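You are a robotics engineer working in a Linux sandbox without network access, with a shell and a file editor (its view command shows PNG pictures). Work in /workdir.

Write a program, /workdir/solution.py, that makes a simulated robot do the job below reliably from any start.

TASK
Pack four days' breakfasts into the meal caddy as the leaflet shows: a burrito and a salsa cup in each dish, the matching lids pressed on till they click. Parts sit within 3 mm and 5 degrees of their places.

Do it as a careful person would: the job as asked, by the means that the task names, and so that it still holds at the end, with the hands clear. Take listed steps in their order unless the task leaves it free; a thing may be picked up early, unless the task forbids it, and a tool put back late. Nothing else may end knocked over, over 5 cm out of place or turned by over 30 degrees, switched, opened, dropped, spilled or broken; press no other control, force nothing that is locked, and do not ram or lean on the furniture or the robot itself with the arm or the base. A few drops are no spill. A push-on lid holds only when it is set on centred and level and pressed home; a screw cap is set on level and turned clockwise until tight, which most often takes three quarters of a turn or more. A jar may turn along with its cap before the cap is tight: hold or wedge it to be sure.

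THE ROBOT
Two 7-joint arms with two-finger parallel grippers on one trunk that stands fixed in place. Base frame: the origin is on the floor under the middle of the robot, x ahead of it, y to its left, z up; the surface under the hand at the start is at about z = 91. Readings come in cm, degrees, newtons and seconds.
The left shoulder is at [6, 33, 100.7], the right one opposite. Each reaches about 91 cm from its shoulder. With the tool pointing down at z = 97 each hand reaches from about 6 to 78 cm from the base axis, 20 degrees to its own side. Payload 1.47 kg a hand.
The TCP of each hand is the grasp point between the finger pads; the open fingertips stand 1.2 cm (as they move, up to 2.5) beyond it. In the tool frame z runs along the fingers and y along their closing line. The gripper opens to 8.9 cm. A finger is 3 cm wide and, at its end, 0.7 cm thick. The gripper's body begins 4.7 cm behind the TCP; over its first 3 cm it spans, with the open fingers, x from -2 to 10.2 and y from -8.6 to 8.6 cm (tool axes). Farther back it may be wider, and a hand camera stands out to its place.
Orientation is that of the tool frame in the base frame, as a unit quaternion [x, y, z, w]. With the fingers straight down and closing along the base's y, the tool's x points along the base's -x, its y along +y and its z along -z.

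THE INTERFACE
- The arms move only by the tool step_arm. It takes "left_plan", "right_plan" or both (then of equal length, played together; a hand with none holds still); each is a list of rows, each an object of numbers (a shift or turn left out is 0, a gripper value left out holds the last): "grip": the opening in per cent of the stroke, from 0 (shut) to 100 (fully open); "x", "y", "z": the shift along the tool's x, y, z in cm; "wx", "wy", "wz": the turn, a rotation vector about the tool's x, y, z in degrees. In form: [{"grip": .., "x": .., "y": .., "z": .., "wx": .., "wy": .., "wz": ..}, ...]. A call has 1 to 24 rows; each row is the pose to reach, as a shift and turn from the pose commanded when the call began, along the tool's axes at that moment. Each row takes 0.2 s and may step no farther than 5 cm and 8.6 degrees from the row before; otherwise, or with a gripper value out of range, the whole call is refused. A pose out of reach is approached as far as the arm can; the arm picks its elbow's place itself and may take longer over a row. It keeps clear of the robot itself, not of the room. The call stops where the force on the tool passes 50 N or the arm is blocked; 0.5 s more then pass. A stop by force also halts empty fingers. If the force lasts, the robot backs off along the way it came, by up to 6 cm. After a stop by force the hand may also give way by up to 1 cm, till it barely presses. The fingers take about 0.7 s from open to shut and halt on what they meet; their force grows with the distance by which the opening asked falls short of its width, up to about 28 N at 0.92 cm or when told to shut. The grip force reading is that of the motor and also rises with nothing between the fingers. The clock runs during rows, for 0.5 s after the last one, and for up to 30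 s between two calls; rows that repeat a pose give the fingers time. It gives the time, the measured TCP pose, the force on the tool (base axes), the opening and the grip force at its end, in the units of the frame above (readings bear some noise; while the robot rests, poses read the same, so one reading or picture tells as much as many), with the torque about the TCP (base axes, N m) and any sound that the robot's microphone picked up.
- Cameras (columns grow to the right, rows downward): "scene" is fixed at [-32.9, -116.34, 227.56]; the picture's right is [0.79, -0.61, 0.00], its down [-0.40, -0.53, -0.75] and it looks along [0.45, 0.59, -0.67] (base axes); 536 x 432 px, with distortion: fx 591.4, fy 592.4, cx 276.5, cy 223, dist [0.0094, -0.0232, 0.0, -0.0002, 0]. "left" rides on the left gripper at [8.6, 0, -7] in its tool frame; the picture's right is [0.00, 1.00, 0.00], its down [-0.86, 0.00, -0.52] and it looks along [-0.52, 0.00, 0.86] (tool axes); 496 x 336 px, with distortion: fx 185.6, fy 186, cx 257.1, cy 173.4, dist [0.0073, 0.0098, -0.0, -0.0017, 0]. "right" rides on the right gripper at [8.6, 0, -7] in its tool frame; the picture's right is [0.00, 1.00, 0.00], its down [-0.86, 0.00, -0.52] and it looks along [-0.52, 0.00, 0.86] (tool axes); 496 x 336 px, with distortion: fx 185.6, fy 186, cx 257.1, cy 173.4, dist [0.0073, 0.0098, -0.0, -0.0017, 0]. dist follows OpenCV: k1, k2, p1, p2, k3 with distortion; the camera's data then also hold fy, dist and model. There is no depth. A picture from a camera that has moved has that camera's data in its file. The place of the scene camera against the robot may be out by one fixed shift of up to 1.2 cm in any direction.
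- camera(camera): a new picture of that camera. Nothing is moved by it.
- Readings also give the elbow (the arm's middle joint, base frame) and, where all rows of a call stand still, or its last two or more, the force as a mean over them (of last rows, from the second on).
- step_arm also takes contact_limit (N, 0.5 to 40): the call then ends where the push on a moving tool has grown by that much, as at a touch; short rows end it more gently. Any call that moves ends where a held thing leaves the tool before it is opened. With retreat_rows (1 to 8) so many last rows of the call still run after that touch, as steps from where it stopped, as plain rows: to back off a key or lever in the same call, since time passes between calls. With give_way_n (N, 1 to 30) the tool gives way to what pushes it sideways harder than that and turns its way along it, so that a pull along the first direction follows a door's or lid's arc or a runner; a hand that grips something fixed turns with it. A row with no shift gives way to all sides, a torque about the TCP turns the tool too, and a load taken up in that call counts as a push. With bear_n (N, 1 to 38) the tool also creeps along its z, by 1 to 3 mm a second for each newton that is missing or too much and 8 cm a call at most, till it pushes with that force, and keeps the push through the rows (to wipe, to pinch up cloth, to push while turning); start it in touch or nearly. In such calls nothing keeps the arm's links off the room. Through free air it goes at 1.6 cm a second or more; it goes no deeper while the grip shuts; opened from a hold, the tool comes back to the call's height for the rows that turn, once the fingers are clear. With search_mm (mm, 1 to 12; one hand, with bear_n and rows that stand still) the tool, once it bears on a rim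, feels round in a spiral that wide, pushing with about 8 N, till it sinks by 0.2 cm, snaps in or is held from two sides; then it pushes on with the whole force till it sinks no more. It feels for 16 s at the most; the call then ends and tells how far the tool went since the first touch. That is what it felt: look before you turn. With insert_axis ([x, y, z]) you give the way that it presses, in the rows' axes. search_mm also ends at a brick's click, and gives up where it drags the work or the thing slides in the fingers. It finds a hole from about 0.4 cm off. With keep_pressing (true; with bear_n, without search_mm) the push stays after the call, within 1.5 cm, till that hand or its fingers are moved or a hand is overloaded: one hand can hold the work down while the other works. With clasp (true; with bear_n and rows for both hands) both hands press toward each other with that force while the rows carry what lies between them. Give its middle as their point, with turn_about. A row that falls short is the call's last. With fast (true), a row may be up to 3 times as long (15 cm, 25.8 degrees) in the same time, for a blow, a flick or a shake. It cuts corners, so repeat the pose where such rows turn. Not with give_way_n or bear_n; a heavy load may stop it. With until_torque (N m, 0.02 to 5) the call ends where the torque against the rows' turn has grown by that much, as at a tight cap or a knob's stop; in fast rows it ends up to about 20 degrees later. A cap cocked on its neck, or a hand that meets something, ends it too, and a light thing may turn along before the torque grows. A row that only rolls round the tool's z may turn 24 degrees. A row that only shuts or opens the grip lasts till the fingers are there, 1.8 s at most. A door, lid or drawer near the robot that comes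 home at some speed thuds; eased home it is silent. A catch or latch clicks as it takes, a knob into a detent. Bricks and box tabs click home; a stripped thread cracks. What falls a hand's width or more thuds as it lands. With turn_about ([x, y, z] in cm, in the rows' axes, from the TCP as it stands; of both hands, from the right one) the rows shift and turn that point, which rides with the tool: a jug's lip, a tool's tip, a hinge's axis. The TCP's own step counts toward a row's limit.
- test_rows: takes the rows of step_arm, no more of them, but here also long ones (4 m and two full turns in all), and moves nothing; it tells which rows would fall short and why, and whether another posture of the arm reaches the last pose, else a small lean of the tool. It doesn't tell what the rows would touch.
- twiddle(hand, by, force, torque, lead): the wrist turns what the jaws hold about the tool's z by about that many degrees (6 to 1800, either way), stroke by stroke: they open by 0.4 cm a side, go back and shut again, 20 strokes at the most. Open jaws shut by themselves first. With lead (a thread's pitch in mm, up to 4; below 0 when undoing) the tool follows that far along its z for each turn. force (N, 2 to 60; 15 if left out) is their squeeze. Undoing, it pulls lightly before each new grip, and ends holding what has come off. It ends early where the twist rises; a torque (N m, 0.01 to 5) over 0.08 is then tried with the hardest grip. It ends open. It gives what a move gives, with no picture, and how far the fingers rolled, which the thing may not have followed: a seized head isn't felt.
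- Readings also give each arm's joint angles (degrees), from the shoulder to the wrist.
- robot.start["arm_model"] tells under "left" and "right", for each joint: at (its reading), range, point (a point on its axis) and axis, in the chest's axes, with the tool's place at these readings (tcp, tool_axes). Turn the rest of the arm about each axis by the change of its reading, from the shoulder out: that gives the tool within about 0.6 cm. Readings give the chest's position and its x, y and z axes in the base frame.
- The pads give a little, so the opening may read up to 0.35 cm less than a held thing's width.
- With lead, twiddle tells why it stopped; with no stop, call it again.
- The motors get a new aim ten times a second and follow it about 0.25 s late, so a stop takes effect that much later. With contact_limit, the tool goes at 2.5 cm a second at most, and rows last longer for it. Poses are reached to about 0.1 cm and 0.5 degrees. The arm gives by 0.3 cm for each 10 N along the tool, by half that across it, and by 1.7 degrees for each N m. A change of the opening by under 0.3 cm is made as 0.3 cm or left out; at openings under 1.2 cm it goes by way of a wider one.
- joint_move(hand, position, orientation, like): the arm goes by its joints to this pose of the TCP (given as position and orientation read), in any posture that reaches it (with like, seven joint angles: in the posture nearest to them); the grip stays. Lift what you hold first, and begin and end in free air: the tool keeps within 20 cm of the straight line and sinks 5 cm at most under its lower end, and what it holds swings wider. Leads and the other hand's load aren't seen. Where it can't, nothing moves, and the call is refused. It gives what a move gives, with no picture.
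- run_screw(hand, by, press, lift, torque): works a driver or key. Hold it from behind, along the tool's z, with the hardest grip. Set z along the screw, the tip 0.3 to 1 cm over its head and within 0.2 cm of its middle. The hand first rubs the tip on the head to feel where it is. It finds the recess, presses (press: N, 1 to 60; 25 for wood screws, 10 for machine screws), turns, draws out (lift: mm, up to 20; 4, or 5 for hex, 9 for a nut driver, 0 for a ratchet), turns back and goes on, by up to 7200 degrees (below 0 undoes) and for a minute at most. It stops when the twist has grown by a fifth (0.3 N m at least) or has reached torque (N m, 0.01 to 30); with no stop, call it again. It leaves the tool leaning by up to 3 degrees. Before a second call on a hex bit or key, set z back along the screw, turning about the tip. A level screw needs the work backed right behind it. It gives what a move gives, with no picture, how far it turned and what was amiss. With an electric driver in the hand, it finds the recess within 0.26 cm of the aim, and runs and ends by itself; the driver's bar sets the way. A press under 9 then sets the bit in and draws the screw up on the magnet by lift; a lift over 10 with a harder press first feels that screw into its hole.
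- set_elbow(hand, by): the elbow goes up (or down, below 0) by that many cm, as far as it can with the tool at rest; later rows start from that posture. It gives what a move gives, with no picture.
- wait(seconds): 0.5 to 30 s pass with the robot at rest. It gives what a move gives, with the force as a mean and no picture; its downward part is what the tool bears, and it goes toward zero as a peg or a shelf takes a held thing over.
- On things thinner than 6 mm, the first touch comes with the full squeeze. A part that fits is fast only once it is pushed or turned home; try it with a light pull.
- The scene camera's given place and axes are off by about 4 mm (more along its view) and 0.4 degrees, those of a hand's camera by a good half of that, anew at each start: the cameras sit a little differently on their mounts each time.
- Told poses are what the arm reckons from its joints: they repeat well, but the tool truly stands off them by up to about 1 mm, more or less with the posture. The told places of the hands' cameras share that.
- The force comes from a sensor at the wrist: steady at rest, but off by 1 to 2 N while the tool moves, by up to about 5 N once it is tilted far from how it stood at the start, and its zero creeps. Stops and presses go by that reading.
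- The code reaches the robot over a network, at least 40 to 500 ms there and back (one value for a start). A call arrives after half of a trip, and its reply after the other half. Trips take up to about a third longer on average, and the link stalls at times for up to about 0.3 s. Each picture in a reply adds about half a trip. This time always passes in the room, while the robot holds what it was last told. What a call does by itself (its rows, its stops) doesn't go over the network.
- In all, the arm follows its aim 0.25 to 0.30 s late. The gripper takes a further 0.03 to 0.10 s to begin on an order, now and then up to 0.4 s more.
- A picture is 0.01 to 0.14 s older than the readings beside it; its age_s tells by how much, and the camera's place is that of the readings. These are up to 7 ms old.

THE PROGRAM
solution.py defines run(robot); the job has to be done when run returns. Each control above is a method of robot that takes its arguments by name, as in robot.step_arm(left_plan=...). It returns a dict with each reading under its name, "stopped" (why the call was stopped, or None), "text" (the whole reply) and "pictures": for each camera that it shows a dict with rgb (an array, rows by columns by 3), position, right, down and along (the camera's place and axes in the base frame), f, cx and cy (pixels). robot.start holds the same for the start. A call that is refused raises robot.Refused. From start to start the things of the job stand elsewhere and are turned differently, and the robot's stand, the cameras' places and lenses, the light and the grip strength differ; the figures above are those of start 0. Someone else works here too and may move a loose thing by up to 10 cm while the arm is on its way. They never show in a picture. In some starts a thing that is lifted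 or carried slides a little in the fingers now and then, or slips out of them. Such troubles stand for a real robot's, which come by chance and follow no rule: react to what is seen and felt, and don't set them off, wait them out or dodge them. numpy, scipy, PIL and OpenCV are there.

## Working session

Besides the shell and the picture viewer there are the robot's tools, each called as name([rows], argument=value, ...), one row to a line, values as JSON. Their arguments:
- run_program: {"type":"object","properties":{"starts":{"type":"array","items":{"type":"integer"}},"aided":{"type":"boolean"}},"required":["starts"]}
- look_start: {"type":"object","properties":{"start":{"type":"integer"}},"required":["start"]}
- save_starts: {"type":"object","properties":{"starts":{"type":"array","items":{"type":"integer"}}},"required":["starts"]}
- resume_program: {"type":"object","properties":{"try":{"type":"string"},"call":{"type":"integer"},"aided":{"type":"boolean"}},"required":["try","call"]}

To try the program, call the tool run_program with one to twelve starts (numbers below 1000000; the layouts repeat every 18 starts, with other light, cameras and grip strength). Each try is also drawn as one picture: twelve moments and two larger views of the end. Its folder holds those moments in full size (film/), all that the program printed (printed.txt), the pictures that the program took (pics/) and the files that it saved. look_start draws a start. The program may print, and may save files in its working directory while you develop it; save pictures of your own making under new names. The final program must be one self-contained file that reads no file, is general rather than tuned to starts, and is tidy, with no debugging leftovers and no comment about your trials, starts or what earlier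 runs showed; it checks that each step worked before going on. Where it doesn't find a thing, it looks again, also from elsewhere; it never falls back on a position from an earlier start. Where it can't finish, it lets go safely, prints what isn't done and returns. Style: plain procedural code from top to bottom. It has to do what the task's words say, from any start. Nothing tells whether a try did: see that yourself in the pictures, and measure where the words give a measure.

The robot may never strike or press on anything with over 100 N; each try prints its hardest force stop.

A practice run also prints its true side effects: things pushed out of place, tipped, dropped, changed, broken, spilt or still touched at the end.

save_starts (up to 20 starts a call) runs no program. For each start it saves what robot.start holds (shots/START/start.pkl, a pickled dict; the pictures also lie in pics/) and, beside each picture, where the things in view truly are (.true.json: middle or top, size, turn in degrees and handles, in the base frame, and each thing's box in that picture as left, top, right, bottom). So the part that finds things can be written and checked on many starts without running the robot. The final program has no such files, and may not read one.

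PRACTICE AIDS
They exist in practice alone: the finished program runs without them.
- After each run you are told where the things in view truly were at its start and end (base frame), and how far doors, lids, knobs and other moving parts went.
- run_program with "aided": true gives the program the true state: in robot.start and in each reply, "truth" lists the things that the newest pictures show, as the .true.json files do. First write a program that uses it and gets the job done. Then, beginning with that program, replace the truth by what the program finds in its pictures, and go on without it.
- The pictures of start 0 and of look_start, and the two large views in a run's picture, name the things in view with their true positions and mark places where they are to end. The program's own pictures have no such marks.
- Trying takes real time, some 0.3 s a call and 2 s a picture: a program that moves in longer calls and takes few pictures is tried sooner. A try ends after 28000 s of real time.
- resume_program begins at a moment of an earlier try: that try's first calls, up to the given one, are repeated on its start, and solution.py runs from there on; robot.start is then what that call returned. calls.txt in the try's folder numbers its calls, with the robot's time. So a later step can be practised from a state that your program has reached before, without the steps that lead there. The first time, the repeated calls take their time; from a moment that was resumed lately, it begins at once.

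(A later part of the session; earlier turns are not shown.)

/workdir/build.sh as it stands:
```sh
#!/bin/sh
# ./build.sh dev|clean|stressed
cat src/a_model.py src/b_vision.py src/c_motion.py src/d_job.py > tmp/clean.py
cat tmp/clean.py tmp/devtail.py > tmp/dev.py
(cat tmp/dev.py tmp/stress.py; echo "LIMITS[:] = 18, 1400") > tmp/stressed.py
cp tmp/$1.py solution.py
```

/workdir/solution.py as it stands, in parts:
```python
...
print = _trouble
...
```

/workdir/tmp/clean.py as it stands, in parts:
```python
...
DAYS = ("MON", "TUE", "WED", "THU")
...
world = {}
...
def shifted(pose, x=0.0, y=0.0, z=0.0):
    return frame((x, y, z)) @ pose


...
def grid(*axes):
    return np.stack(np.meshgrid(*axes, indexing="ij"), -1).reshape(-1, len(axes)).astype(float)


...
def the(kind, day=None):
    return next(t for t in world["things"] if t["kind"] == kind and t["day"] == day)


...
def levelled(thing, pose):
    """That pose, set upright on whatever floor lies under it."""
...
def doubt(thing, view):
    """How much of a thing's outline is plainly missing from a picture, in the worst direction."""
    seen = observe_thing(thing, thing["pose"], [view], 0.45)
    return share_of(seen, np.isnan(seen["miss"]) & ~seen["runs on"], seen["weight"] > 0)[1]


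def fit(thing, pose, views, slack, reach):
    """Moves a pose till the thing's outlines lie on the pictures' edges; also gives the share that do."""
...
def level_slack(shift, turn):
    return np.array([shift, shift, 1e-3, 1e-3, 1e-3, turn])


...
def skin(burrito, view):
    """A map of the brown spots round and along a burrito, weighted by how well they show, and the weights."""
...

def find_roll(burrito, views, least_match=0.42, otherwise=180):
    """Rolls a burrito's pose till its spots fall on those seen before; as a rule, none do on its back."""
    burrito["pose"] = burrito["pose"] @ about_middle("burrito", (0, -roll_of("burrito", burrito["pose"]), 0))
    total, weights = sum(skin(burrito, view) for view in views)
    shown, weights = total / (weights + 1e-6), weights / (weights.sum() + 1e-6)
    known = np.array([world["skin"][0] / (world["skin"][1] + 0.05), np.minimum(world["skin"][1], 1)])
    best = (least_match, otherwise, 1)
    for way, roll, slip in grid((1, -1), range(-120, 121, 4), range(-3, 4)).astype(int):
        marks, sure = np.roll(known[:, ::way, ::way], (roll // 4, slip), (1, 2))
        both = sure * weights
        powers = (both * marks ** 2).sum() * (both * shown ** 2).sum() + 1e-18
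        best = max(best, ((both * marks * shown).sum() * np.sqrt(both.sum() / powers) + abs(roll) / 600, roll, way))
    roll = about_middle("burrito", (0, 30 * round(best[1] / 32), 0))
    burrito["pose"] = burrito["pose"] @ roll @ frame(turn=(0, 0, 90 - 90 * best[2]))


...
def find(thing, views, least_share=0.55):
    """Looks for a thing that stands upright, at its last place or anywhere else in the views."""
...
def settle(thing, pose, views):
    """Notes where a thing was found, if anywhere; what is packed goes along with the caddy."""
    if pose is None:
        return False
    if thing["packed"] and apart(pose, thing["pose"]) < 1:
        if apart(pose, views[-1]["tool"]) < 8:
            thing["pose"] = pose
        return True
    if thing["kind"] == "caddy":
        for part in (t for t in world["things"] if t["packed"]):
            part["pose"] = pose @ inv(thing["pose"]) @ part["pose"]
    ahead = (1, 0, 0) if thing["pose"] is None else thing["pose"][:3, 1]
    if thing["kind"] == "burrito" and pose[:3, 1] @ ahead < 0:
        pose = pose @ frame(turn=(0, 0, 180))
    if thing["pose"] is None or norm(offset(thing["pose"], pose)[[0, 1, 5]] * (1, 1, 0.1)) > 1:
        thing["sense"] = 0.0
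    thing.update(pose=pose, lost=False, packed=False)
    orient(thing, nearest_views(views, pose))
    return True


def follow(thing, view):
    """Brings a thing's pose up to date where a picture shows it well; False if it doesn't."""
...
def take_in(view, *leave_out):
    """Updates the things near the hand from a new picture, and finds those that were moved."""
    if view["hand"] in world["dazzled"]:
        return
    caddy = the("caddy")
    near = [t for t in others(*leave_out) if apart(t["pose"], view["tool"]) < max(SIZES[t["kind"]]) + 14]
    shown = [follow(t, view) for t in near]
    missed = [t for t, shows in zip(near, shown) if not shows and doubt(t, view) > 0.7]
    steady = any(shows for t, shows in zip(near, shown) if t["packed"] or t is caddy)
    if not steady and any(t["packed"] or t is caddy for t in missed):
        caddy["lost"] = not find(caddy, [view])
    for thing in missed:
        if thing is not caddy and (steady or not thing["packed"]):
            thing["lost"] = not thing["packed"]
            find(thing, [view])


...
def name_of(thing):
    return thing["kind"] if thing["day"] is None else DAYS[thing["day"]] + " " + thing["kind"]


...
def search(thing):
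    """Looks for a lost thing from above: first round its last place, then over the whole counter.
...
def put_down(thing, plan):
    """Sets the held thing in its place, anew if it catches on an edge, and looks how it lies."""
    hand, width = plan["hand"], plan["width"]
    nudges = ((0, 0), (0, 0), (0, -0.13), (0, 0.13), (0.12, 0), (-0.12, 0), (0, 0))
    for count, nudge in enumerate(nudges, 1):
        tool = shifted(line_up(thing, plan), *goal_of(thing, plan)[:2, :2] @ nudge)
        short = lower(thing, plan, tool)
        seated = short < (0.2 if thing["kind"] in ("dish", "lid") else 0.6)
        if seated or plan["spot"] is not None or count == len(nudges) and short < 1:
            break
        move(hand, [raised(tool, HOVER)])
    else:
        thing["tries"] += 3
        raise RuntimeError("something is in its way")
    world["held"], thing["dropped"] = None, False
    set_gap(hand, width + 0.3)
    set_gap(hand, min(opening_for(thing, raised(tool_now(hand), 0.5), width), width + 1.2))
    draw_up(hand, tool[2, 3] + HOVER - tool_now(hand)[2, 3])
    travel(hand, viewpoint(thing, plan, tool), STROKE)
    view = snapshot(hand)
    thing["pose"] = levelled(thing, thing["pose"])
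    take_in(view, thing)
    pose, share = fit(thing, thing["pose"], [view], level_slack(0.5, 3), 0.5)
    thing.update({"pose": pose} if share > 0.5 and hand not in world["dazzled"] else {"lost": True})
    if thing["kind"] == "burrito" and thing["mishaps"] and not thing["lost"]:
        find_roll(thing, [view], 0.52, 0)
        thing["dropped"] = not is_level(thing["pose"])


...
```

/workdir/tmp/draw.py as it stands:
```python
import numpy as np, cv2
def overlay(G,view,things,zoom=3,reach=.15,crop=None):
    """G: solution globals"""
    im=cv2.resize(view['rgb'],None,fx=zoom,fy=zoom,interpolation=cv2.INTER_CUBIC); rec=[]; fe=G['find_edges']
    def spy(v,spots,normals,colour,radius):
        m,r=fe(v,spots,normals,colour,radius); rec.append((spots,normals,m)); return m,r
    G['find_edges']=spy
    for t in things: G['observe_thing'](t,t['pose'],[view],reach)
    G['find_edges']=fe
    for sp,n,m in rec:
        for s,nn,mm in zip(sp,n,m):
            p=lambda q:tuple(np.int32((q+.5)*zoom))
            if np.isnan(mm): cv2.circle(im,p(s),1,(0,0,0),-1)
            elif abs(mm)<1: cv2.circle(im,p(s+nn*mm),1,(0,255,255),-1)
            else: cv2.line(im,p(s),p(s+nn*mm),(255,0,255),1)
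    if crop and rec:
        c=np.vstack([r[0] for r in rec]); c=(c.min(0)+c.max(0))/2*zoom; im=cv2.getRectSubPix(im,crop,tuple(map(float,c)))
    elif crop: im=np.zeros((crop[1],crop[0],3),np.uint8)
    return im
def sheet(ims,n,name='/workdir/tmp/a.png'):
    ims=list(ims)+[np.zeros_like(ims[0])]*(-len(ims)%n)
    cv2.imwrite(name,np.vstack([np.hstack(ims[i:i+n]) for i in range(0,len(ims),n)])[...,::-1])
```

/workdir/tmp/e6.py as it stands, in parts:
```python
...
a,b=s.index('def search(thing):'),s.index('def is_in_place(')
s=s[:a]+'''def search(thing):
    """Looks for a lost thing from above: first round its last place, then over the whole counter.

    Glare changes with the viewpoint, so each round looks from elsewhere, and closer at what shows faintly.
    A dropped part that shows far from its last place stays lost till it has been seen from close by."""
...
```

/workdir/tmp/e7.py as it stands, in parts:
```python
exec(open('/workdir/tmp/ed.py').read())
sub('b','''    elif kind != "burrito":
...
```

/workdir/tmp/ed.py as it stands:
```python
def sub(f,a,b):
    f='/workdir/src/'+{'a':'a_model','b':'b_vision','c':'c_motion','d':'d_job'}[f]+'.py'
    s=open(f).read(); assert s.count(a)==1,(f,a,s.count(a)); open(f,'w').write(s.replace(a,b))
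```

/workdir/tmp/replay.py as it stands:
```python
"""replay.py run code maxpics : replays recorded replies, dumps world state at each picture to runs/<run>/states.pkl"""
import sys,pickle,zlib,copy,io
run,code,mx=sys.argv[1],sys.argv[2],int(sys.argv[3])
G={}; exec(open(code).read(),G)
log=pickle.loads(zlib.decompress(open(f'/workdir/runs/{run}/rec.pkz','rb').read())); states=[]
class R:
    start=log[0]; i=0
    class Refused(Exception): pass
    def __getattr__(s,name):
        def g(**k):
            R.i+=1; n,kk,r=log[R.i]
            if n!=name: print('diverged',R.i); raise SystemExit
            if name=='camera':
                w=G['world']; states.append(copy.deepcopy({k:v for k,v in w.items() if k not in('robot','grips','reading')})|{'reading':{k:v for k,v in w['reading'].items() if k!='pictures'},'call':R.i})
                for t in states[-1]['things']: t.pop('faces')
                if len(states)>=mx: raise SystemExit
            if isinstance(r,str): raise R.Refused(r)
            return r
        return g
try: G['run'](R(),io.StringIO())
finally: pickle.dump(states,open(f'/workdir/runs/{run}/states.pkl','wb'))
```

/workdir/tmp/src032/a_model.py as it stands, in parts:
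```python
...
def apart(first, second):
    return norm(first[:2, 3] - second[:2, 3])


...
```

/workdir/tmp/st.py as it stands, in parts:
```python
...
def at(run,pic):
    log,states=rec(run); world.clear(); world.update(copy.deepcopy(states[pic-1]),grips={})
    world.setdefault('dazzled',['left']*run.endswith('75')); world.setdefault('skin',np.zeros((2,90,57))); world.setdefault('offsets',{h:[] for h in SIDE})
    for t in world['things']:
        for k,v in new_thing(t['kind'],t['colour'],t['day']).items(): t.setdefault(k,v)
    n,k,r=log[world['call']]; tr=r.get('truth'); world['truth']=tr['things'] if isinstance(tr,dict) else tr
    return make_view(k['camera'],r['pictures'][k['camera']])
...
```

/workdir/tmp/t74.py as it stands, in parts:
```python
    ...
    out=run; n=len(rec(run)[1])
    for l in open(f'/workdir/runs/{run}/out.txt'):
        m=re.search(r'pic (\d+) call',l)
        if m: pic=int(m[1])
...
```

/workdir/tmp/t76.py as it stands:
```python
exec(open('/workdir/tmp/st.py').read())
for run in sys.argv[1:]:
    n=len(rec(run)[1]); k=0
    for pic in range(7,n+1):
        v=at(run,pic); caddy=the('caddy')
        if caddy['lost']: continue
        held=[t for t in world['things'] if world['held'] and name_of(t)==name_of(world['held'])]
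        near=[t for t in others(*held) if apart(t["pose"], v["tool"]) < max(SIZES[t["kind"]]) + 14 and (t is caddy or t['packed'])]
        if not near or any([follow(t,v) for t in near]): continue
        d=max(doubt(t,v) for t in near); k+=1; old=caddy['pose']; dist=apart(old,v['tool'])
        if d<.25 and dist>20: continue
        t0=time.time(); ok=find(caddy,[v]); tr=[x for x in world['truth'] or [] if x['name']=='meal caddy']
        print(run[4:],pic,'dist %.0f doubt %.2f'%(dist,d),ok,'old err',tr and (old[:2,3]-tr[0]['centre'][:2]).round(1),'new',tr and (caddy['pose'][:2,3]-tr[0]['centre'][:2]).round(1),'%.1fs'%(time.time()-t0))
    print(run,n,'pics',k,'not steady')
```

```bash
cd /workdir; cat > tmp/t77.py <<'E'
import pickle,zlib,sys,numpy as np
run=sys.argv[1]; x0,y0,t0=map(float,sys.argv[2:5])
log=pickle.loads(zlib.decompress(open(f'/workdir/runs/{run}/rec.pkz','rb').read()))
last={};t=0
for i,(n,k,r) in enumerate(log[1:],1):
    if isinstance(r,str): continue
    t=r.get('time_s',t)
    if t<t0: continue
    for x in r.get('truth') or []:
        if abs(x['centre'][1]-y0)<2.5 and abs(x['centre'][0]-x0)<9 or 'caddy' in x['name']:
            v=(*x['centre'],x['yaw'],x['tilt'])
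            if v!=last.get(x['name']): print(i,t,x['name'],v); last[x['name']]=v
E
python tmp/t77.py 032_start95 62.5 -20.6 571 | head -40; (timeout 550 python tmp/replay.py 032_start108 runs/032_start108/solution.py 42 2>&1 | tail -3 | cut -c1-200)
```

```text
325 571.2 meal caddy (60.8, -7.8, 93.2, -87.0, 0)
325 571.2 blue burrito dish (62.5, -20.7, 93.3, -86.0, 0)
325 571.2 chilled burrito (59.7, -20.9, 94.4, 3.0, 0)
325 571.2 green salsa cup (69.0, -20.3, 94.3, 52.0, 0)
382 662.2 blue burrito dish (62.6, -20.7, 93.3, -86.0, 0)
402 697.1 blue burrito dish (62.4, -20.6, 93.3, -87.0, 0)
402 697.1 chilled burrito (59.5, -20.5, 94.4, 4.0, 0)
402 697.1 green salsa cup (68.9, -19.9, 94.3, 51.0, 0)
TUE dish: it slipped out of the fingers
WED dish: it slipped out of the fingers
THU burrito: it slipped out of the fingers
```

```bash
cd /workdir; cat tmp/st.py; cat > tmp/t78.py <<'E'
exec(open('/workdir/tmp/st.py').read())
def scores(burrito,views):
    total, weights = sum(skin(burrito, view) for view in views)
    shown, weights = total / (weights + 1e-6), weights / (weights.sum() + 1e-6)
    known = np.array([world["skin"][0] / (world["skin"][1] + 0.05), np.minimum(world["skin"][1], 1)])
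    out=[]
    for way, roll, slip in grid((1, -1), range(-120, 121, 4), range(-3, 4)).astype(int):
        marks, sure = np.roll(known[:, ::way, ::way], (roll // 4, slip), (1, 2))
        both = sure * weights
        powers = (both * marks ** 2).sum() * (both * shown ** 2).sum() + 1e-18
        out.append((round((both * marks * shown).sum() * np.sqrt(both.sum() / powers) + abs(roll) / 600,2), roll, way,slip))
    out.sort(reverse=True)
    return out[:3], [o for o in out if abs(o[1])<16][:1]
v=at('032_start108',41); b=the('burrito',3)
b['pose']=levelled(b,b['pose']); p,s=fit(b,b['pose'],[v],level_slack(.5,3),.5); b['pose']=p
print(s,scores(b,[v]))
for dz in (0.15,0.3):
    p2,s=fit(b,shifted(p,z=dz),[v],level_slack(.5,3),.5); b['pose']=p2
    print(dz,s,scores(b,[v]))
E
python tmp/t78.py; grep -h -B8 "fingers \[" runs/02[58]_*/out.txt | awk '/PLAN/{k=$4} /gap/{g=$5" "$6} /fingers/{if(g!="")print g; g=""}' | awk '$1>3.7&&$1<4.6{print $1}' | sort | uniq -c | tr '\n' ';'; grep -h "put .* burrito" runs/02[58]_*/out.txt | sed 's/.*\] //' | sort | uniq -c | tr '\n' ';'
```

```text
"""exec this: gives solution globals + at(run,pic) -> view with world restored as before that picture"""
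import sys,pickle,zlib,copy,time; sys.path.insert(0,'/workdir/tmp')
exec(open('/workdir/tmp/clean.py').read())
from draw import overlay,sheet
np.set_printoptions(suppress=True,precision=2,linewidth=200)
_C={}
def rec(run):
    if _C.get('run')!=run: _C.update(run=run,log=pickle.loads(zlib.decompress(open(f'/workdir/runs/{run}/rec.pkz','rb').read())),states=pickle.load(open(f'/workdir/runs/{run}/states.pkl','rb')))
    return _C['log'],_C['states']
def at(run,pic):
    log,states=rec(run); world.clear(); world.update(copy.deepcopy(states[pic-1]),grips={})
    world.setdefault('dazzled',['left']*run.endswith('75')); world.setdefault('skin',np.zeros((2,90,57))); world.setdefault('offsets',{h:[] for h in SIDE})
    for t in world['things']:
        for k,v in new_thing(t['kind'],t['colour'],t['day']).items(): t.setdefault(k,v)
    n,k,r=log[world['call']]; tr=r.get('truth'); world['truth']=tr['things'] if isinstance(tr,dict) else tr
    return make_view(k['camera'],r['pictures'][k['camera']])
def ov(view,things,**k): return overlay(globals(),view,things,**k)
0.7079673066922166 ([(np.float64(0.52), np.int64(-68), np.int64(1), np.int64(1)), (np.float64(0.5), np.int64(-72), np.int64(1), np.int64(1)), (np.float64(0.49), np.int64(-68), np.int64(1), np.int64(0))], [(np.float64(0.14), np.int64(12), np.int64(1), np.int64(-2))])
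0.15 0.6203160741481676 ([(np.float64(0.54), np.int64(-68), np.int64(1), np.int64(1)), (np.float64(0.51), np.int64(-72), np.int64(1), np.int64(1)), (np.float64(0.5), np.int64(-64), np.int64(1), np.int64(1))], [(np.float64(0.13), np.int64(12), np.int64(1), np.int64(-2))])
0.3 0.641255496327677 ([(np.float64(0.56), np.int64(-68), np.int64(1), np.int64(1)), (np.float64(0.53), np.int64(-64), np.int64(1), np.int64(1)), (np.float64(0.53), np.int64(-68), np.int64(1), np.int64(2))], [(np.float64(0.15), np.int64(12), np.int64(-1), np.int64(0))])
      8 4.22;     17 4.23;     27 4.24;     44 4.25;      1 4.27;      3 4.28;      2 4.30;      2 4.31;     21 4.32;      9 4.33;     19 4.35;     20 4.36;     13 4.37;      4 4.38;      7 4.40;      2 4.41;      1 4.42;      2 0.70 ;      1 0.73 ;      1 0.74 ;      2 0.77 ;      1 0.80 ;      1 0.81 ;      1 0.83 ;      2 0.84 ;      3 0.86 ;      7 0.87 ;     11 0.88 ;      4 0.89 ;      3 0.90 ;     60 0.92 ;
```

```bash
cd /workdir; ls runs/*/states.pkl | tr '\n' ' '; cat > tmp/t79.py <<'E'
import re,glob
exec(open('/workdir/tmp/t78.py').read().split("v=at(")[0])
for f in sorted(glob.glob('/workdir/runs/0[23]*/states.pkl')):
    run=f.split('/')[-2]
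    if run<'024': continue
    pic=0
    for l in open(f'/workdir/runs/{run}/out.txt'):
        m=re.search(r'pic (\d+) call',l)
        if m: pic=int(m.group(1))
        m=re.search(r'put (\w+) burrito.*tilt (\d+)',l)
        if m and pic<=len(rec(run)[1]):
            v=at(run,pic); b=the('burrito',DAYS.index(m.group(1)))
            b['pose']=levelled(b,b['pose']); p,s=fit(b,b['pose'],[v],level_slack(.5,3),.5); b['pose']=p
            a,z=scores(b,[v]); print(run[4:],pic,'tilt',m.group(2),'share %.2f'%s,'best %.2f %d'%a[0][:2],'zero %.2f'%z[0][0])
E
python tmp/t79.py 2>&1 | tail -70
```

```text
runs/009_start0/states.pkl runs/009_start10/states.pkl runs/009_start2/states.pkl runs/009_start8/states.pkl runs/010_start0/states.pkl runs/010_start20/states.pkl runs/010_start22/states.pkl runs/010_start29/states.pkl runs/012_start37/states.pkl runs/012_start39/states.pkl runs/012_start41/states.pkl runs/012_start42/states.pkl runs/012_start43/states.pkl runs/012_start44/states.pkl runs/012_start45/states.pkl runs/012_start46/states.pkl runs/012_start48/states.pkl runs/012_start49/states.pkl runs/012_start50/states.pkl runs/012_start51/states.pkl runs/013_start52/states.pkl runs/013_start53/states.pkl runs/013_start60/states.pkl runs/013_start66/states.pkl runs/015_start42/states.pkl runs/015_start44/states.pkl runs/016_start52/states.pkl runs/016_start53/states.pkl runs/016_start60/states.pkl runs/016_start66/states.pkl runs/017_start54/states.pkl runs/017_start55/states.pkl runs/017_start56/states.pkl runs/017_start57/states.pkl runs/017_start58/states.pkl runs/017_start59/states.pkl runs/017_start61/states.pkl runs/017_start62/states.pkl runs/017_start63/states.pkl runs/017_start65/states.pkl runs/017_start70/states.pkl runs/017_start71/states.pkl runs/018_start54/states.pkl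 runs/018_start57/states.pkl runs/018_start61/states.pkl runs/018_start71/states.pkl runs/019_start72/states.pkl runs/019_start73/states.pkl runs/019_start75/states.pkl runs/019_start76/states.pkl runs/019_start77/states.pkl runs/019_start78/states.pkl runs/019_start79/states.pkl runs/019_start81/states.pkl runs/024_start80/states.pkl runs/024_start82/states.pkl runs/024_start83/states.pkl runs/024_start84/states.pkl runs/024_start85/states.pkl runs/024_start87/states.pkl runs/026_start80/states.pkl runs/026_start87/states.pkl runs/026_start88/states.pkl runs/027_start95/states.pkl runs/029_start100/states.pkl runs/029_start101/states.pkl runs/029_start88/states.pkl runs/029_start97/states.pkl runs/029_start98/states.pkl runs/029_start99/states.pkl runs/031_start100/states.pkl runs/032_start104/states.pkl runs/032_start108/states.pkl start80 46 tilt 0 share 0.92 best 0.72 0 zero 0.72
start82 27 tilt 0 share 0.83 best 0.45 4 zero 0.45
start82 31 tilt 0 share 0.92 best 0.53 0 zero 0.53
start82 35 tilt 0 share 0.92 best 0.53 0 zero 0.53
start82 39 tilt 0 share 0.86 best 0.49 0 zero 0.49
start82 144 tilt 0 share 0.88 best 0.69 0 zero 0.69
start83 59 tilt 0 share 0.89 best 0.79 0 zero 0.79
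start83 63 tilt 0 share 0.92 best 0.82 0 zero 0.82
start83 67 tilt 0 share 0.87 best 0.74 0 zero 0.74
start83 71 tilt 0 share 0.88 best 0.74 0 zero 0.74
start84 30 tilt 0 share 0.92 best 0.72 0 zero 0.72
start84 41 tilt 0 share 0.92 best 0.69 0 zero 0.69
start84 45 tilt 0 share 0.92 best 0.75 0 zero 0.75
start84 49 tilt 0 share 0.68 best 0.75 0 zero 0.75
start84 53 tilt 0 share 0.60 best 0.77 0 zero 0.77
start85 33 tilt 0 share 0.87 best 0.78 0 zero 0.78
start85 37 tilt 0 share 0.92 best 0.79 0 zero 0.79
start85 41 tilt 0 share 0.92 best 0.75 0 zero 0.75
start85 45 tilt 0 share 0.81 best 0.73 0 zero 0.73
start85 49 tilt 0 share 0.92 best 0.80 0 zero 0.80
start87 31 tilt 0 share 0.92 best 0.72 0 zero 0.72
start87 35 tilt 0 share 0.85 best 0.78 0 zero 0.78
start87 39 tilt 0 share 0.92 best 0.77 -4 zero 0.77
start87 47 tilt 0 share 0.92 best 0.71 -4 zero 0.71
start87 83 tilt 0 share 0.82 best 0.60 0 zero 0.60
start80 35 tilt 0 share 0.90 best 0.76 0 zero 0.76
start80 39 tilt 0 share 0.84 best 0.73 -4 zero 0.73
start80 43 tilt 0 share 0.92 best 0.71 0 zero 0.71
start80 47 tilt 0 share 0.76 best 0.67 0 zero 0.67
start87 34 tilt 0 share 0.92 best 0.68 -4 zero 0.68
start87 38 tilt 0 share 0.91 best 0.73 0 zero 0.73
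start87 42 tilt 0 share 0.92 best 0.79 0 zero 0.79
start87 46 tilt 0 share 0.92 best 0.70 -4 zero 0.70
start95 30 tilt 0 share 0.92 best 0.74 4 zero 0.74
start95 34 tilt 0 share 0.92 best 0.70 4 zero 0.70
start100 28 tilt 0 share 0.92 best 0.51 0 zero 0.51
start100 35 tilt 0 share 0.91 best 0.60 0 zero 0.60
start100 39 tilt 0 share 0.81 best 0.45 4 zero 0.45
start100 48 tilt 0 share 0.93 best 0.61 0 zero 0.61
start100 52 tilt 0 share 0.81 best 0.68 -4 zero 0.68
start101 33 tilt 0 share 0.92 best 0.76 0 zero 0.76
start101 55 tilt 0 share 0.92 best 0.70 -4 zero 0.70
start101 59 tilt 0 share 0.88 best 0.70 -4 zero 0.70
start101 63 tilt 0 share 0.89 best 0.72 -4 zero 0.72
start101 73 tilt 0 share 0.55 best 0.71 -4 zero 0.71
start88 27 tilt 0 share 0.92 best 0.74 0 zero 0.74
start88 36 tilt 32 share 0.92 best 0.66 32 zero 0.25
start88 40 tilt 32 share 0.86 best 0.62 32 zero 0.29
start88 44 tilt 0 share 0.82 best 0.71 0 zero 0.71
start88 53 tilt 0 share 0.89 best 0.68 0 zero 0.68
start97 29 tilt 0 share 0.92 best 0.78 0 zero 0.78
start97 38 tilt 0 share 0.92 best 0.86 0 zero 0.86
start97 42 tilt 0 share 0.89 best 0.81 0 zero 0.81
start97 46 tilt 0 share 0.92 best 0.84 0 zero 0.84
start97 55 tilt 0 share 0.85 best 0.79 0 zero 0.79
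start98 27 tilt 0 share 0.92 best 0.82 0 zero 0.82
start98 36 tilt 0 share 0.87 best 0.84 0 zero 0.84
start98 40 tilt 0 share 0.92 best 0.77 0 zero 0.77
start98 49 tilt 0 share 0.86 best 0.74 4 zero 0.74
start98 53 tilt 0 share 0.77 best 0.74 0 zero 0.74
start99 27 tilt 0 share 0.92 best 0.81 0 zero 0.81
start99 43 tilt 0 share 0.85 best 0.74 0 zero 0.74
start99 47 tilt 0 share 0.84 best 0.76 4 zero 0.76
start99 51 tilt 0 share 0.89 best 0.83 0 zero 0.83
start99 60 tilt 0 share 0.89 best 0.82 4 zero 0.82
start99 64 tilt 0 share 0.92 best 0.80 0 zero 0.80
start100 33 tilt 0 share 0.92 best 0.55 0 zero 0.55
start100 37 tilt 0 share 0.83 best 0.49 4 zero 0.49
start108 33 tilt 0 share 0.92 best 0.73 0 zero 0.73
start108 41 tilt 64 share 0.71 best 0.52 -68 zero 0.14
```

```bash
cd /workdir; cat > tmp/e1.py <<'E'
exec(open('/workdir/tmp/ed.py').read())
sub('b','def find_roll(burrito, views, least_match=0.42, otherwise=180):','def find_roll(burrito, views, otherwise=180):')
sub('b','best = (least_match, otherwise, 1)','best = (0.42, otherwise, 1)')
sub('d','find_roll(thing, [view], 0.52, 0)','find_roll(thing, [view], 0)')
sub('b','''    shown = [follow(t, view) for t in near]
    missed = [t for t, shows in zip(near, shown) if not shows and doubt(t, view) > 0.7]
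    steady = any(shows for t, shows in zip(near, shown) if t["packed"] or t is caddy)
    if not steady and any(t["packed"] or t is caddy for t in missed):
        caddy["lost"] = not find(caddy, [view])
    for thing in missed:
        if thing is not caddy and (steady or not thing["packed"]):
''','''    missed = [(t, doubt(t, view)) for t in [t for t in near if not follow(t, view)]]
    doubts = [amount for t, amount in missed if t["packed"] or t is caddy]
    steady = len(doubts) < sum(t["packed"] or t is caddy for t in near)
    if not steady and max(doubts, default=0) > 0.25 and not find(caddy, [view]):
        caddy["lost"] = caddy["lost"] or max(doubts) > 0.7 or apart(caddy["pose"], view["tool"]) < 16
    for thing, amount in missed:
        if amount > 0.7 and thing is not caddy and (steady or not thing["packed"]):
''')
E
python tmp/e1.py; ./build.sh dev; grep -n "find_roll\|take_in\|doubt" tmp/devtail.py | cut -c1-220; sed -n 206,232p src/a_model.py; cat tmp/stress.py
```

```text
31:_wrap('doubt', lambda r, b, f, t, v: r > .5 and _P('  DOUBT', name_of(t), '%.2f' % r))
43:_wrap('find_roll', lambda r, b, f, t, v: _P('  roll', roll_of('burrito', t['pose']), _tr(t)))
def new_thing(kind, colour, day=None):
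    return {"kind": kind, "colour": colour, "day": day, "faces": faces(kind, colour), "pose": None, "sense": 0.0,
            "lost": True, "handled": False, "dropped": False, "packed": False, "tries": 0, "mishaps": 0, "slides": 0}


def the(kind, day=None):
    return next(t for t in world["things"] if t["kind"] == kind and t["day"] == day)


def others(*leave_out):
    """The things whose place is known, without the given ones."""
    return [t for t in world["things"] if not t["lost"] and not any(t is o for o in leave_out)]


def place_of(thing):
    """The pose in which the leaflet shows a part."""
    if thing["kind"] == "dish":
        return the("caddy")["pose"] @ frame((SLOTS[thing["day"]], 0.92, FLOORS["caddy"]))
    return the("dish", thing["day"])["pose"] @ frame(IN_DISH[thing["kind"]])


def lies_on_top(thing):
    return thing["pose"][2, 3] > COUNTER + 0.8


def about_middle(kind, turn):
    middle = frame((0, 0, SIZES[kind][2] / 2))

# ---- stress test: the practice build opens its own fingers mid-carry to exercise the recovery code
DROP = {'dish': .2, 'burrito': .25, 'cup': .2, 'lid': .55}; REDO = .03
_travel = travel
def _rng():
    return _D.setdefault('rng', np.random.default_rng(int(world['robot'].start['pictures']['left']['rgb'].sum())))
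def travel(hand, end, gap=None):
    t = world['held']
    if t and not t.get('tested') and not world['dazzled']:
        t['tested'] = True
        if _rng().random() < DROP[t['kind']]:
            stops = route(hand, tool_now(hand), end, world['reading'][hand + '_finger_gap'], t, world['in hand'])
            poses = path_through(hand, [tool_now(hand)] + stops, 4.5)
            poses = poses[:max(2, int(np.ceil(len(poses) * _rng().uniform(.4, 1))))]
            while len(poses) > 24:
                note(world['robot'].step_arm(**rows_for(hand, poses[:20]))); poses = poses[20:]
            rows = rows_for(hand, poses); rows[hand + '_plan'][-1]['grip'] = 100 * (GRIPS[t['kind']][0] + .5) / STROKE
            note(world['robot'].step_arm(**rows)); _P('TESTDROP', name_of(t), _pp(t['pose']))
            t['lost'], t['dropped'], world['held'] = True, True, None
            raise RuntimeError('test drop')
    _travel(hand, end, gap)
_put = put_down
def put_down(thing, plan):
    if plan['spot'] is None and not thing.get('redone') and thing['kind'] in ('burrito', 'cup'):
        thing['redone'] = True
        if _rng().random() < 2 * REDO:
            plan = {**plan, 'spin': frame((0, -.4, 0) if thing['kind'] == 'burrito' else (.33, 0, 0)) @ plan['spin']}; _P('TESTOFF', name_of(thing))
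    _put(thing, plan)
```

```bash
cd /workdir; cat > tmp/e1.py <<'E'
exec(open('/workdir/tmp/ed.py').read())
sub('b','''        caddy["lost"] = caddy["lost"] or max(doubts) > 0.7 or apart(caddy["pose"], view["tool"]) < 16
''','''        overdue = apart(caddy["pose"], view["tool"]) < 16 and world["reading"]["time_s"] > caddy["found at"] + 30
        caddy["lost"] = caddy["lost"] or max(doubts) > 0.7 or overdue
''')
sub('b','''    thing.update(pose=pose, lost=False, packed=False)
''','''    thing.update({"pose": pose, "lost": False, "packed": False, "found at": world["reading"]["time_s"]})
''')
E
python tmp/e1.py; sed -i "s/_wrap('find_roll', lambda r, b, f, t, v: /_wrap('find_roll', lambda r, b, f, t, v, *a: /" tmp/devtail.py; ./build.sh dev
cat > tmp/t80.py <<'E'
exec(open('/workdir/tmp/st.py').read())
run=sys.argv[1]
for pic in range(int(sys.argv[2]),int(sys.argv[3])):
    v=at(run,pic); caddy=the('caddy'); caddy['found at']=0
    if caddy['lost']: continue
    held=[t for t in world['things'] if world['held'] and name_of(t)==name_of(world['held'])]
    old=caddy['pose']; take_in(v,*held); tr=[x for x in world['truth'] or [] if x['name']=='meal caddy']
    print(pic,'dist %.0f'%apart(old,v['tool']),'held',len(held),'lost',caddy['lost'],'found',caddy['found at'],tr and (old[:2,3]-tr[0]['centre'][:2]).round(1),tr and (caddy['pose'][:2,3]-tr[0]['centre'][:2]).round(1))
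E
python tmp/t76.py 032_start104 | head -8
```

```text
start104 16 dist 20 doubt 0.60 False old err [0.7 1.5] new [0.7 1.5] 0.6s
start104 17 dist 21 doubt 0.73 True old err [0.7 1.5] new [ 0.1 -0.1] 0.5s
start104 22 dist 19 doubt 0.00 False old err [-0.1  1.2] new [-0.1  1.2] 0.6s
start104 23 dist 20 doubt 0.33 True old err [-0.1  1.2] new [ 0.1 -0.1] 0.6s
start104 29 dist 19 doubt 0.33 True old err [-0.1  1.2] new [ 0.  -0.1] 0.6s
start104 30 dist 24 doubt 0.67 True old err [-0.1  1.2] new [ 0.1 -0.1] 0.4s
start104 31 dist 26 doubt 0.61 True old err [-0.1  1.2] new [ 0.  -0.1] 0.5s
start104 32 dist 24 doubt 0.27 True old err [-0.1  1.2] new [0. 0.] 0.4s
```

```bash
cd /workdir; python tmp/t80.py 032_start104 15 45; ./build.sh clean; python -m pyflakes solution.py 2>&1 | head; awk 'length>120' solution.py | head; wc solution.py; sed -n 1,37p solution.py; grep -n "#" solution.py | cut -c1-150
```

```text
15 dist 19 held 0 lost False found 0 [ 0.1 -0. ] [-0.  -0.1]
16 dist 20 held 0 lost False found 0 [0.7 1.5] [0.7 1.5]
17 dist 21 held 0 lost False found 97.4 [0.7 1.5] [ 0.1 -0.1]
18 dist 62 held 0 lost False found 0 [ 0.1 -0.1] [ 0.1 -0.1]
19 dist 61 held 1 lost False found 0 [ 0.1 -0.1] [ 0.1 -0.1]
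20 dist 4 held 1 lost False found 0 [ 0.1 -0.1] [0.2 0. ]
21 dist 4 held 0 lost False found 0 [0.2 0. ] [ 0.1 -0. ]
22 dist 19 held 0 lost False found 0 [-0.1  1.2] [-0.1  1.2]
23 dist 20 held 0 lost False found 139.3 [-0.1  1.2] [ 0.1 -0.1]
24 dist 28 held 0 lost False found 0 [-0.1  1.2] [-0.1  1.2]
25 dist 35 held 0 lost False found 0 [-0.1  1.2] [-0.1  1.2]
26 dist 30 held 0 lost False found 0 [-0.1  1.2] [-0.1  1.2]
27 dist 30 held 1 lost False found 0 [-0.1  1.2] [-0.1  1.2]
28 dist 17 held 0 lost False found 0 [-0.1  1.2] [-0.1  1.2]
29 dist 19 held 0 lost False found 178.8 [-0.1  1.2] [ 0.  -0.1]
30 dist 24 held 0 lost False found 192.9 [-0.1  1.2] [ 0.1 -0.1]
31 dist 26 held 0 lost False found 194.1 [-0.1  1.2] [ 0.  -0.1]
32 dist 24 held 0 lost False found 198.9 [-0.1  1.2] [0. 0.]
33 dist 4 held 1 lost True found 0 [-0.1  1.2] [-0.1  1.2]
34 dist 4 held 1 lost True found 0 [-0.1  1.2] [-0.1  1.2]
35 dist 4 held 1 lost True found 0 [-0.1  1.2] [-0.1  1.2]
36 dist 4 held 1 lost True found 0 [-0.1  1.2] [-0.1  1.2]
37 dist 4 held 1 lost True found 0 [-0.1  1.2] [-0.1  1.2]
38 dist 4 held 1 lost True found 0 [-0.1  1.2] [-0.1  1.2]
39 dist 4 held 1 lost True found 0 [-0.1  1.2] [-0.1  1.2]
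40 dist 4 held 0 lost False found 0 [-0.1  1.2] [-0.1  1.2]
41 dist 4 held 0 lost False found 0 [-0.1  1.2] [-0.1  1.2]
42 dist 9 held 0 lost False found 0 [-0.1  1.2] [-0.1  1.2]
python3.13: No module named pyflakes
 1655 10826 82106 solution.py
"""Packs four breakfasts into the meal caddy, in the order of the leaflet.

Lengths are in cm and angles in degrees. A pose is a 4 x 4 matrix. The frame of
a thing has its origin on the foot, z up and y along the dishes toward the cup.
"""
from itertools import product

import cv2
import numpy as np
from numpy.linalg import inv, norm
from scipy.linalg import eigh
from scipy.ndimage import gaussian_filter1d, median_filter, uniform_filter1d
from scipy.spatial.transform import Rotation

COUNTER = 91.0
SIDE = {"left": 1, "right": -1}
STROKE = 8.89
HOVER = 5.0

DAYS = ("MON", "TUE", "WED", "THU")
COLOURS = ("red", "yellow", "green", "blue")
STEPS = {"dish": COLOURS, "burrito": ("cream",) * 4, "cup": ("red", "lime") * 2, "lid": COLOURS}
HUES = {"red": 0, "yellow": 49, "lime": 104, "green": 135, "blue": 224}
SLOTS = (-12.9, -4.3, 4.3, 12.9)
IN_DISH = {"burrito": (0, -2.65, 0.4), "cup": (0, 6.48, 0.4), "lid": (0, 0, 1.68)}
FLOORS = {"tray": 0.4, "caddy": 1.2, "dish": 0.4}

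# Half width, half length and height.
SIZES = {"caddy": (19.1, 11.2, 4.5), "tray": (15.6, 7.0, 1.1), "dish": (2.7, 9.2, 2.2),
         "burrito": (2.1, 5.6, 3.6), "cup": (2.2, 2.2, 3.5), "lid": (3.0, 9.5, 3.4)}

# The robot, its newest readings, the cameras' mounts and all that has been seen.
world = {}


# ---------------------------------------------------------------- poses

28:# Half width, half length and height.
32:# The robot, its newest readings, the cameras' mounts and all that has been seen.
36:# ---------------------------------------------------------------- poses
91:# ---------------------------------------------------------------- shapes
256:# ---------------------------------------------------------------- pictures
359:# ---------------------------------------------------------------- fitting outlines
541:# ---------------------------------------------------------------- finding things
838:# ---------------------------------------------------------------- moving
1047:# ---------------------------------------------------------------- planning grips
1049:# The width between the pads, how much less is asked for in turn till they hold, and for each way of
1050:# gripping how high above the foot the fingers end and how far above that they bear.
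1269:# ---------------------------------------------------------------- the job
1271:# How far across and along its dish a part may show off its place.Traceback (most recent call last):
  File "/workdir/tmp/t80.py", line 4, in <module>
    v=at(run,pic); caddy=the('caddy'); caddy['found at']=0
  File "<string>", line 11, in at
IndexError: list index out of range
```

```bash
cd /workdir; cat > tmp/lint.py <<'E'
import ast,re,builtins
src=open('/workdir/solution.py').read(); tree=ast.parse(src)
top=set()
for n in tree.body:
    if isinstance(n,ast.FunctionDef): top.add(n.name)
    elif isinstance(n,ast.Assign): top|={x.id for t in n.targets for x in ast.walk(t) if isinstance(x,ast.Name)}
    elif isinstance(n,(ast.Import,ast.ImportFrom)): top|={(a.asname or a.name) for a in n.names}
loads=[x.id for x in ast.walk(tree) if isinstance(x,ast.Name) and isinstance(x.ctx,ast.Load)]
print('unused top',[t for t in top if t not in loads])
for f in tree.body:
    if isinstance(f,ast.FunctionDef):
        st={x.id for x in ast.walk(f) if isinstance(x,ast.Name) and isinstance(x.ctx,ast.Store)}|{a.arg for x in ast.walk(f) if isinstance(x,ast.arguments) for a in x.args+[y for y in (x.vararg,x.kwarg) if y]}|{x.name for x in ast.walk(f) if isinstance(x,ast.FunctionDef) and x is not f}
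        ld={x.id for x in ast.walk(f) if isinstance(x,ast.Name) and isinstance(x.ctx,ast.Load)}
        u=st-ld-{'_'}; und=ld-st-top-set(dir(builtins)); sh=st&top
        if u or und or sh: print(f.name,'unused',u,'undefined',und,'shadows',sh)
print(re.findall(r'open\(|print\(|import \w+|truth|pickle',src))
E
python tmp/lint.py; rm -rf tmp/src033; cp -r src tmp/src033; md5sum solution.py
```

```text
unused top ['run']
attempt unused set() undefined {'trouble'} shadows set()
['import product', 'import cv2', 'import numpy', 'import inv', 'import eigh', 'import gaussian_filter1d', 'import Rotation', 'print(', 'print(']
fa0a783b7cad32b81b67c9dbc939eb09  solution.py
```

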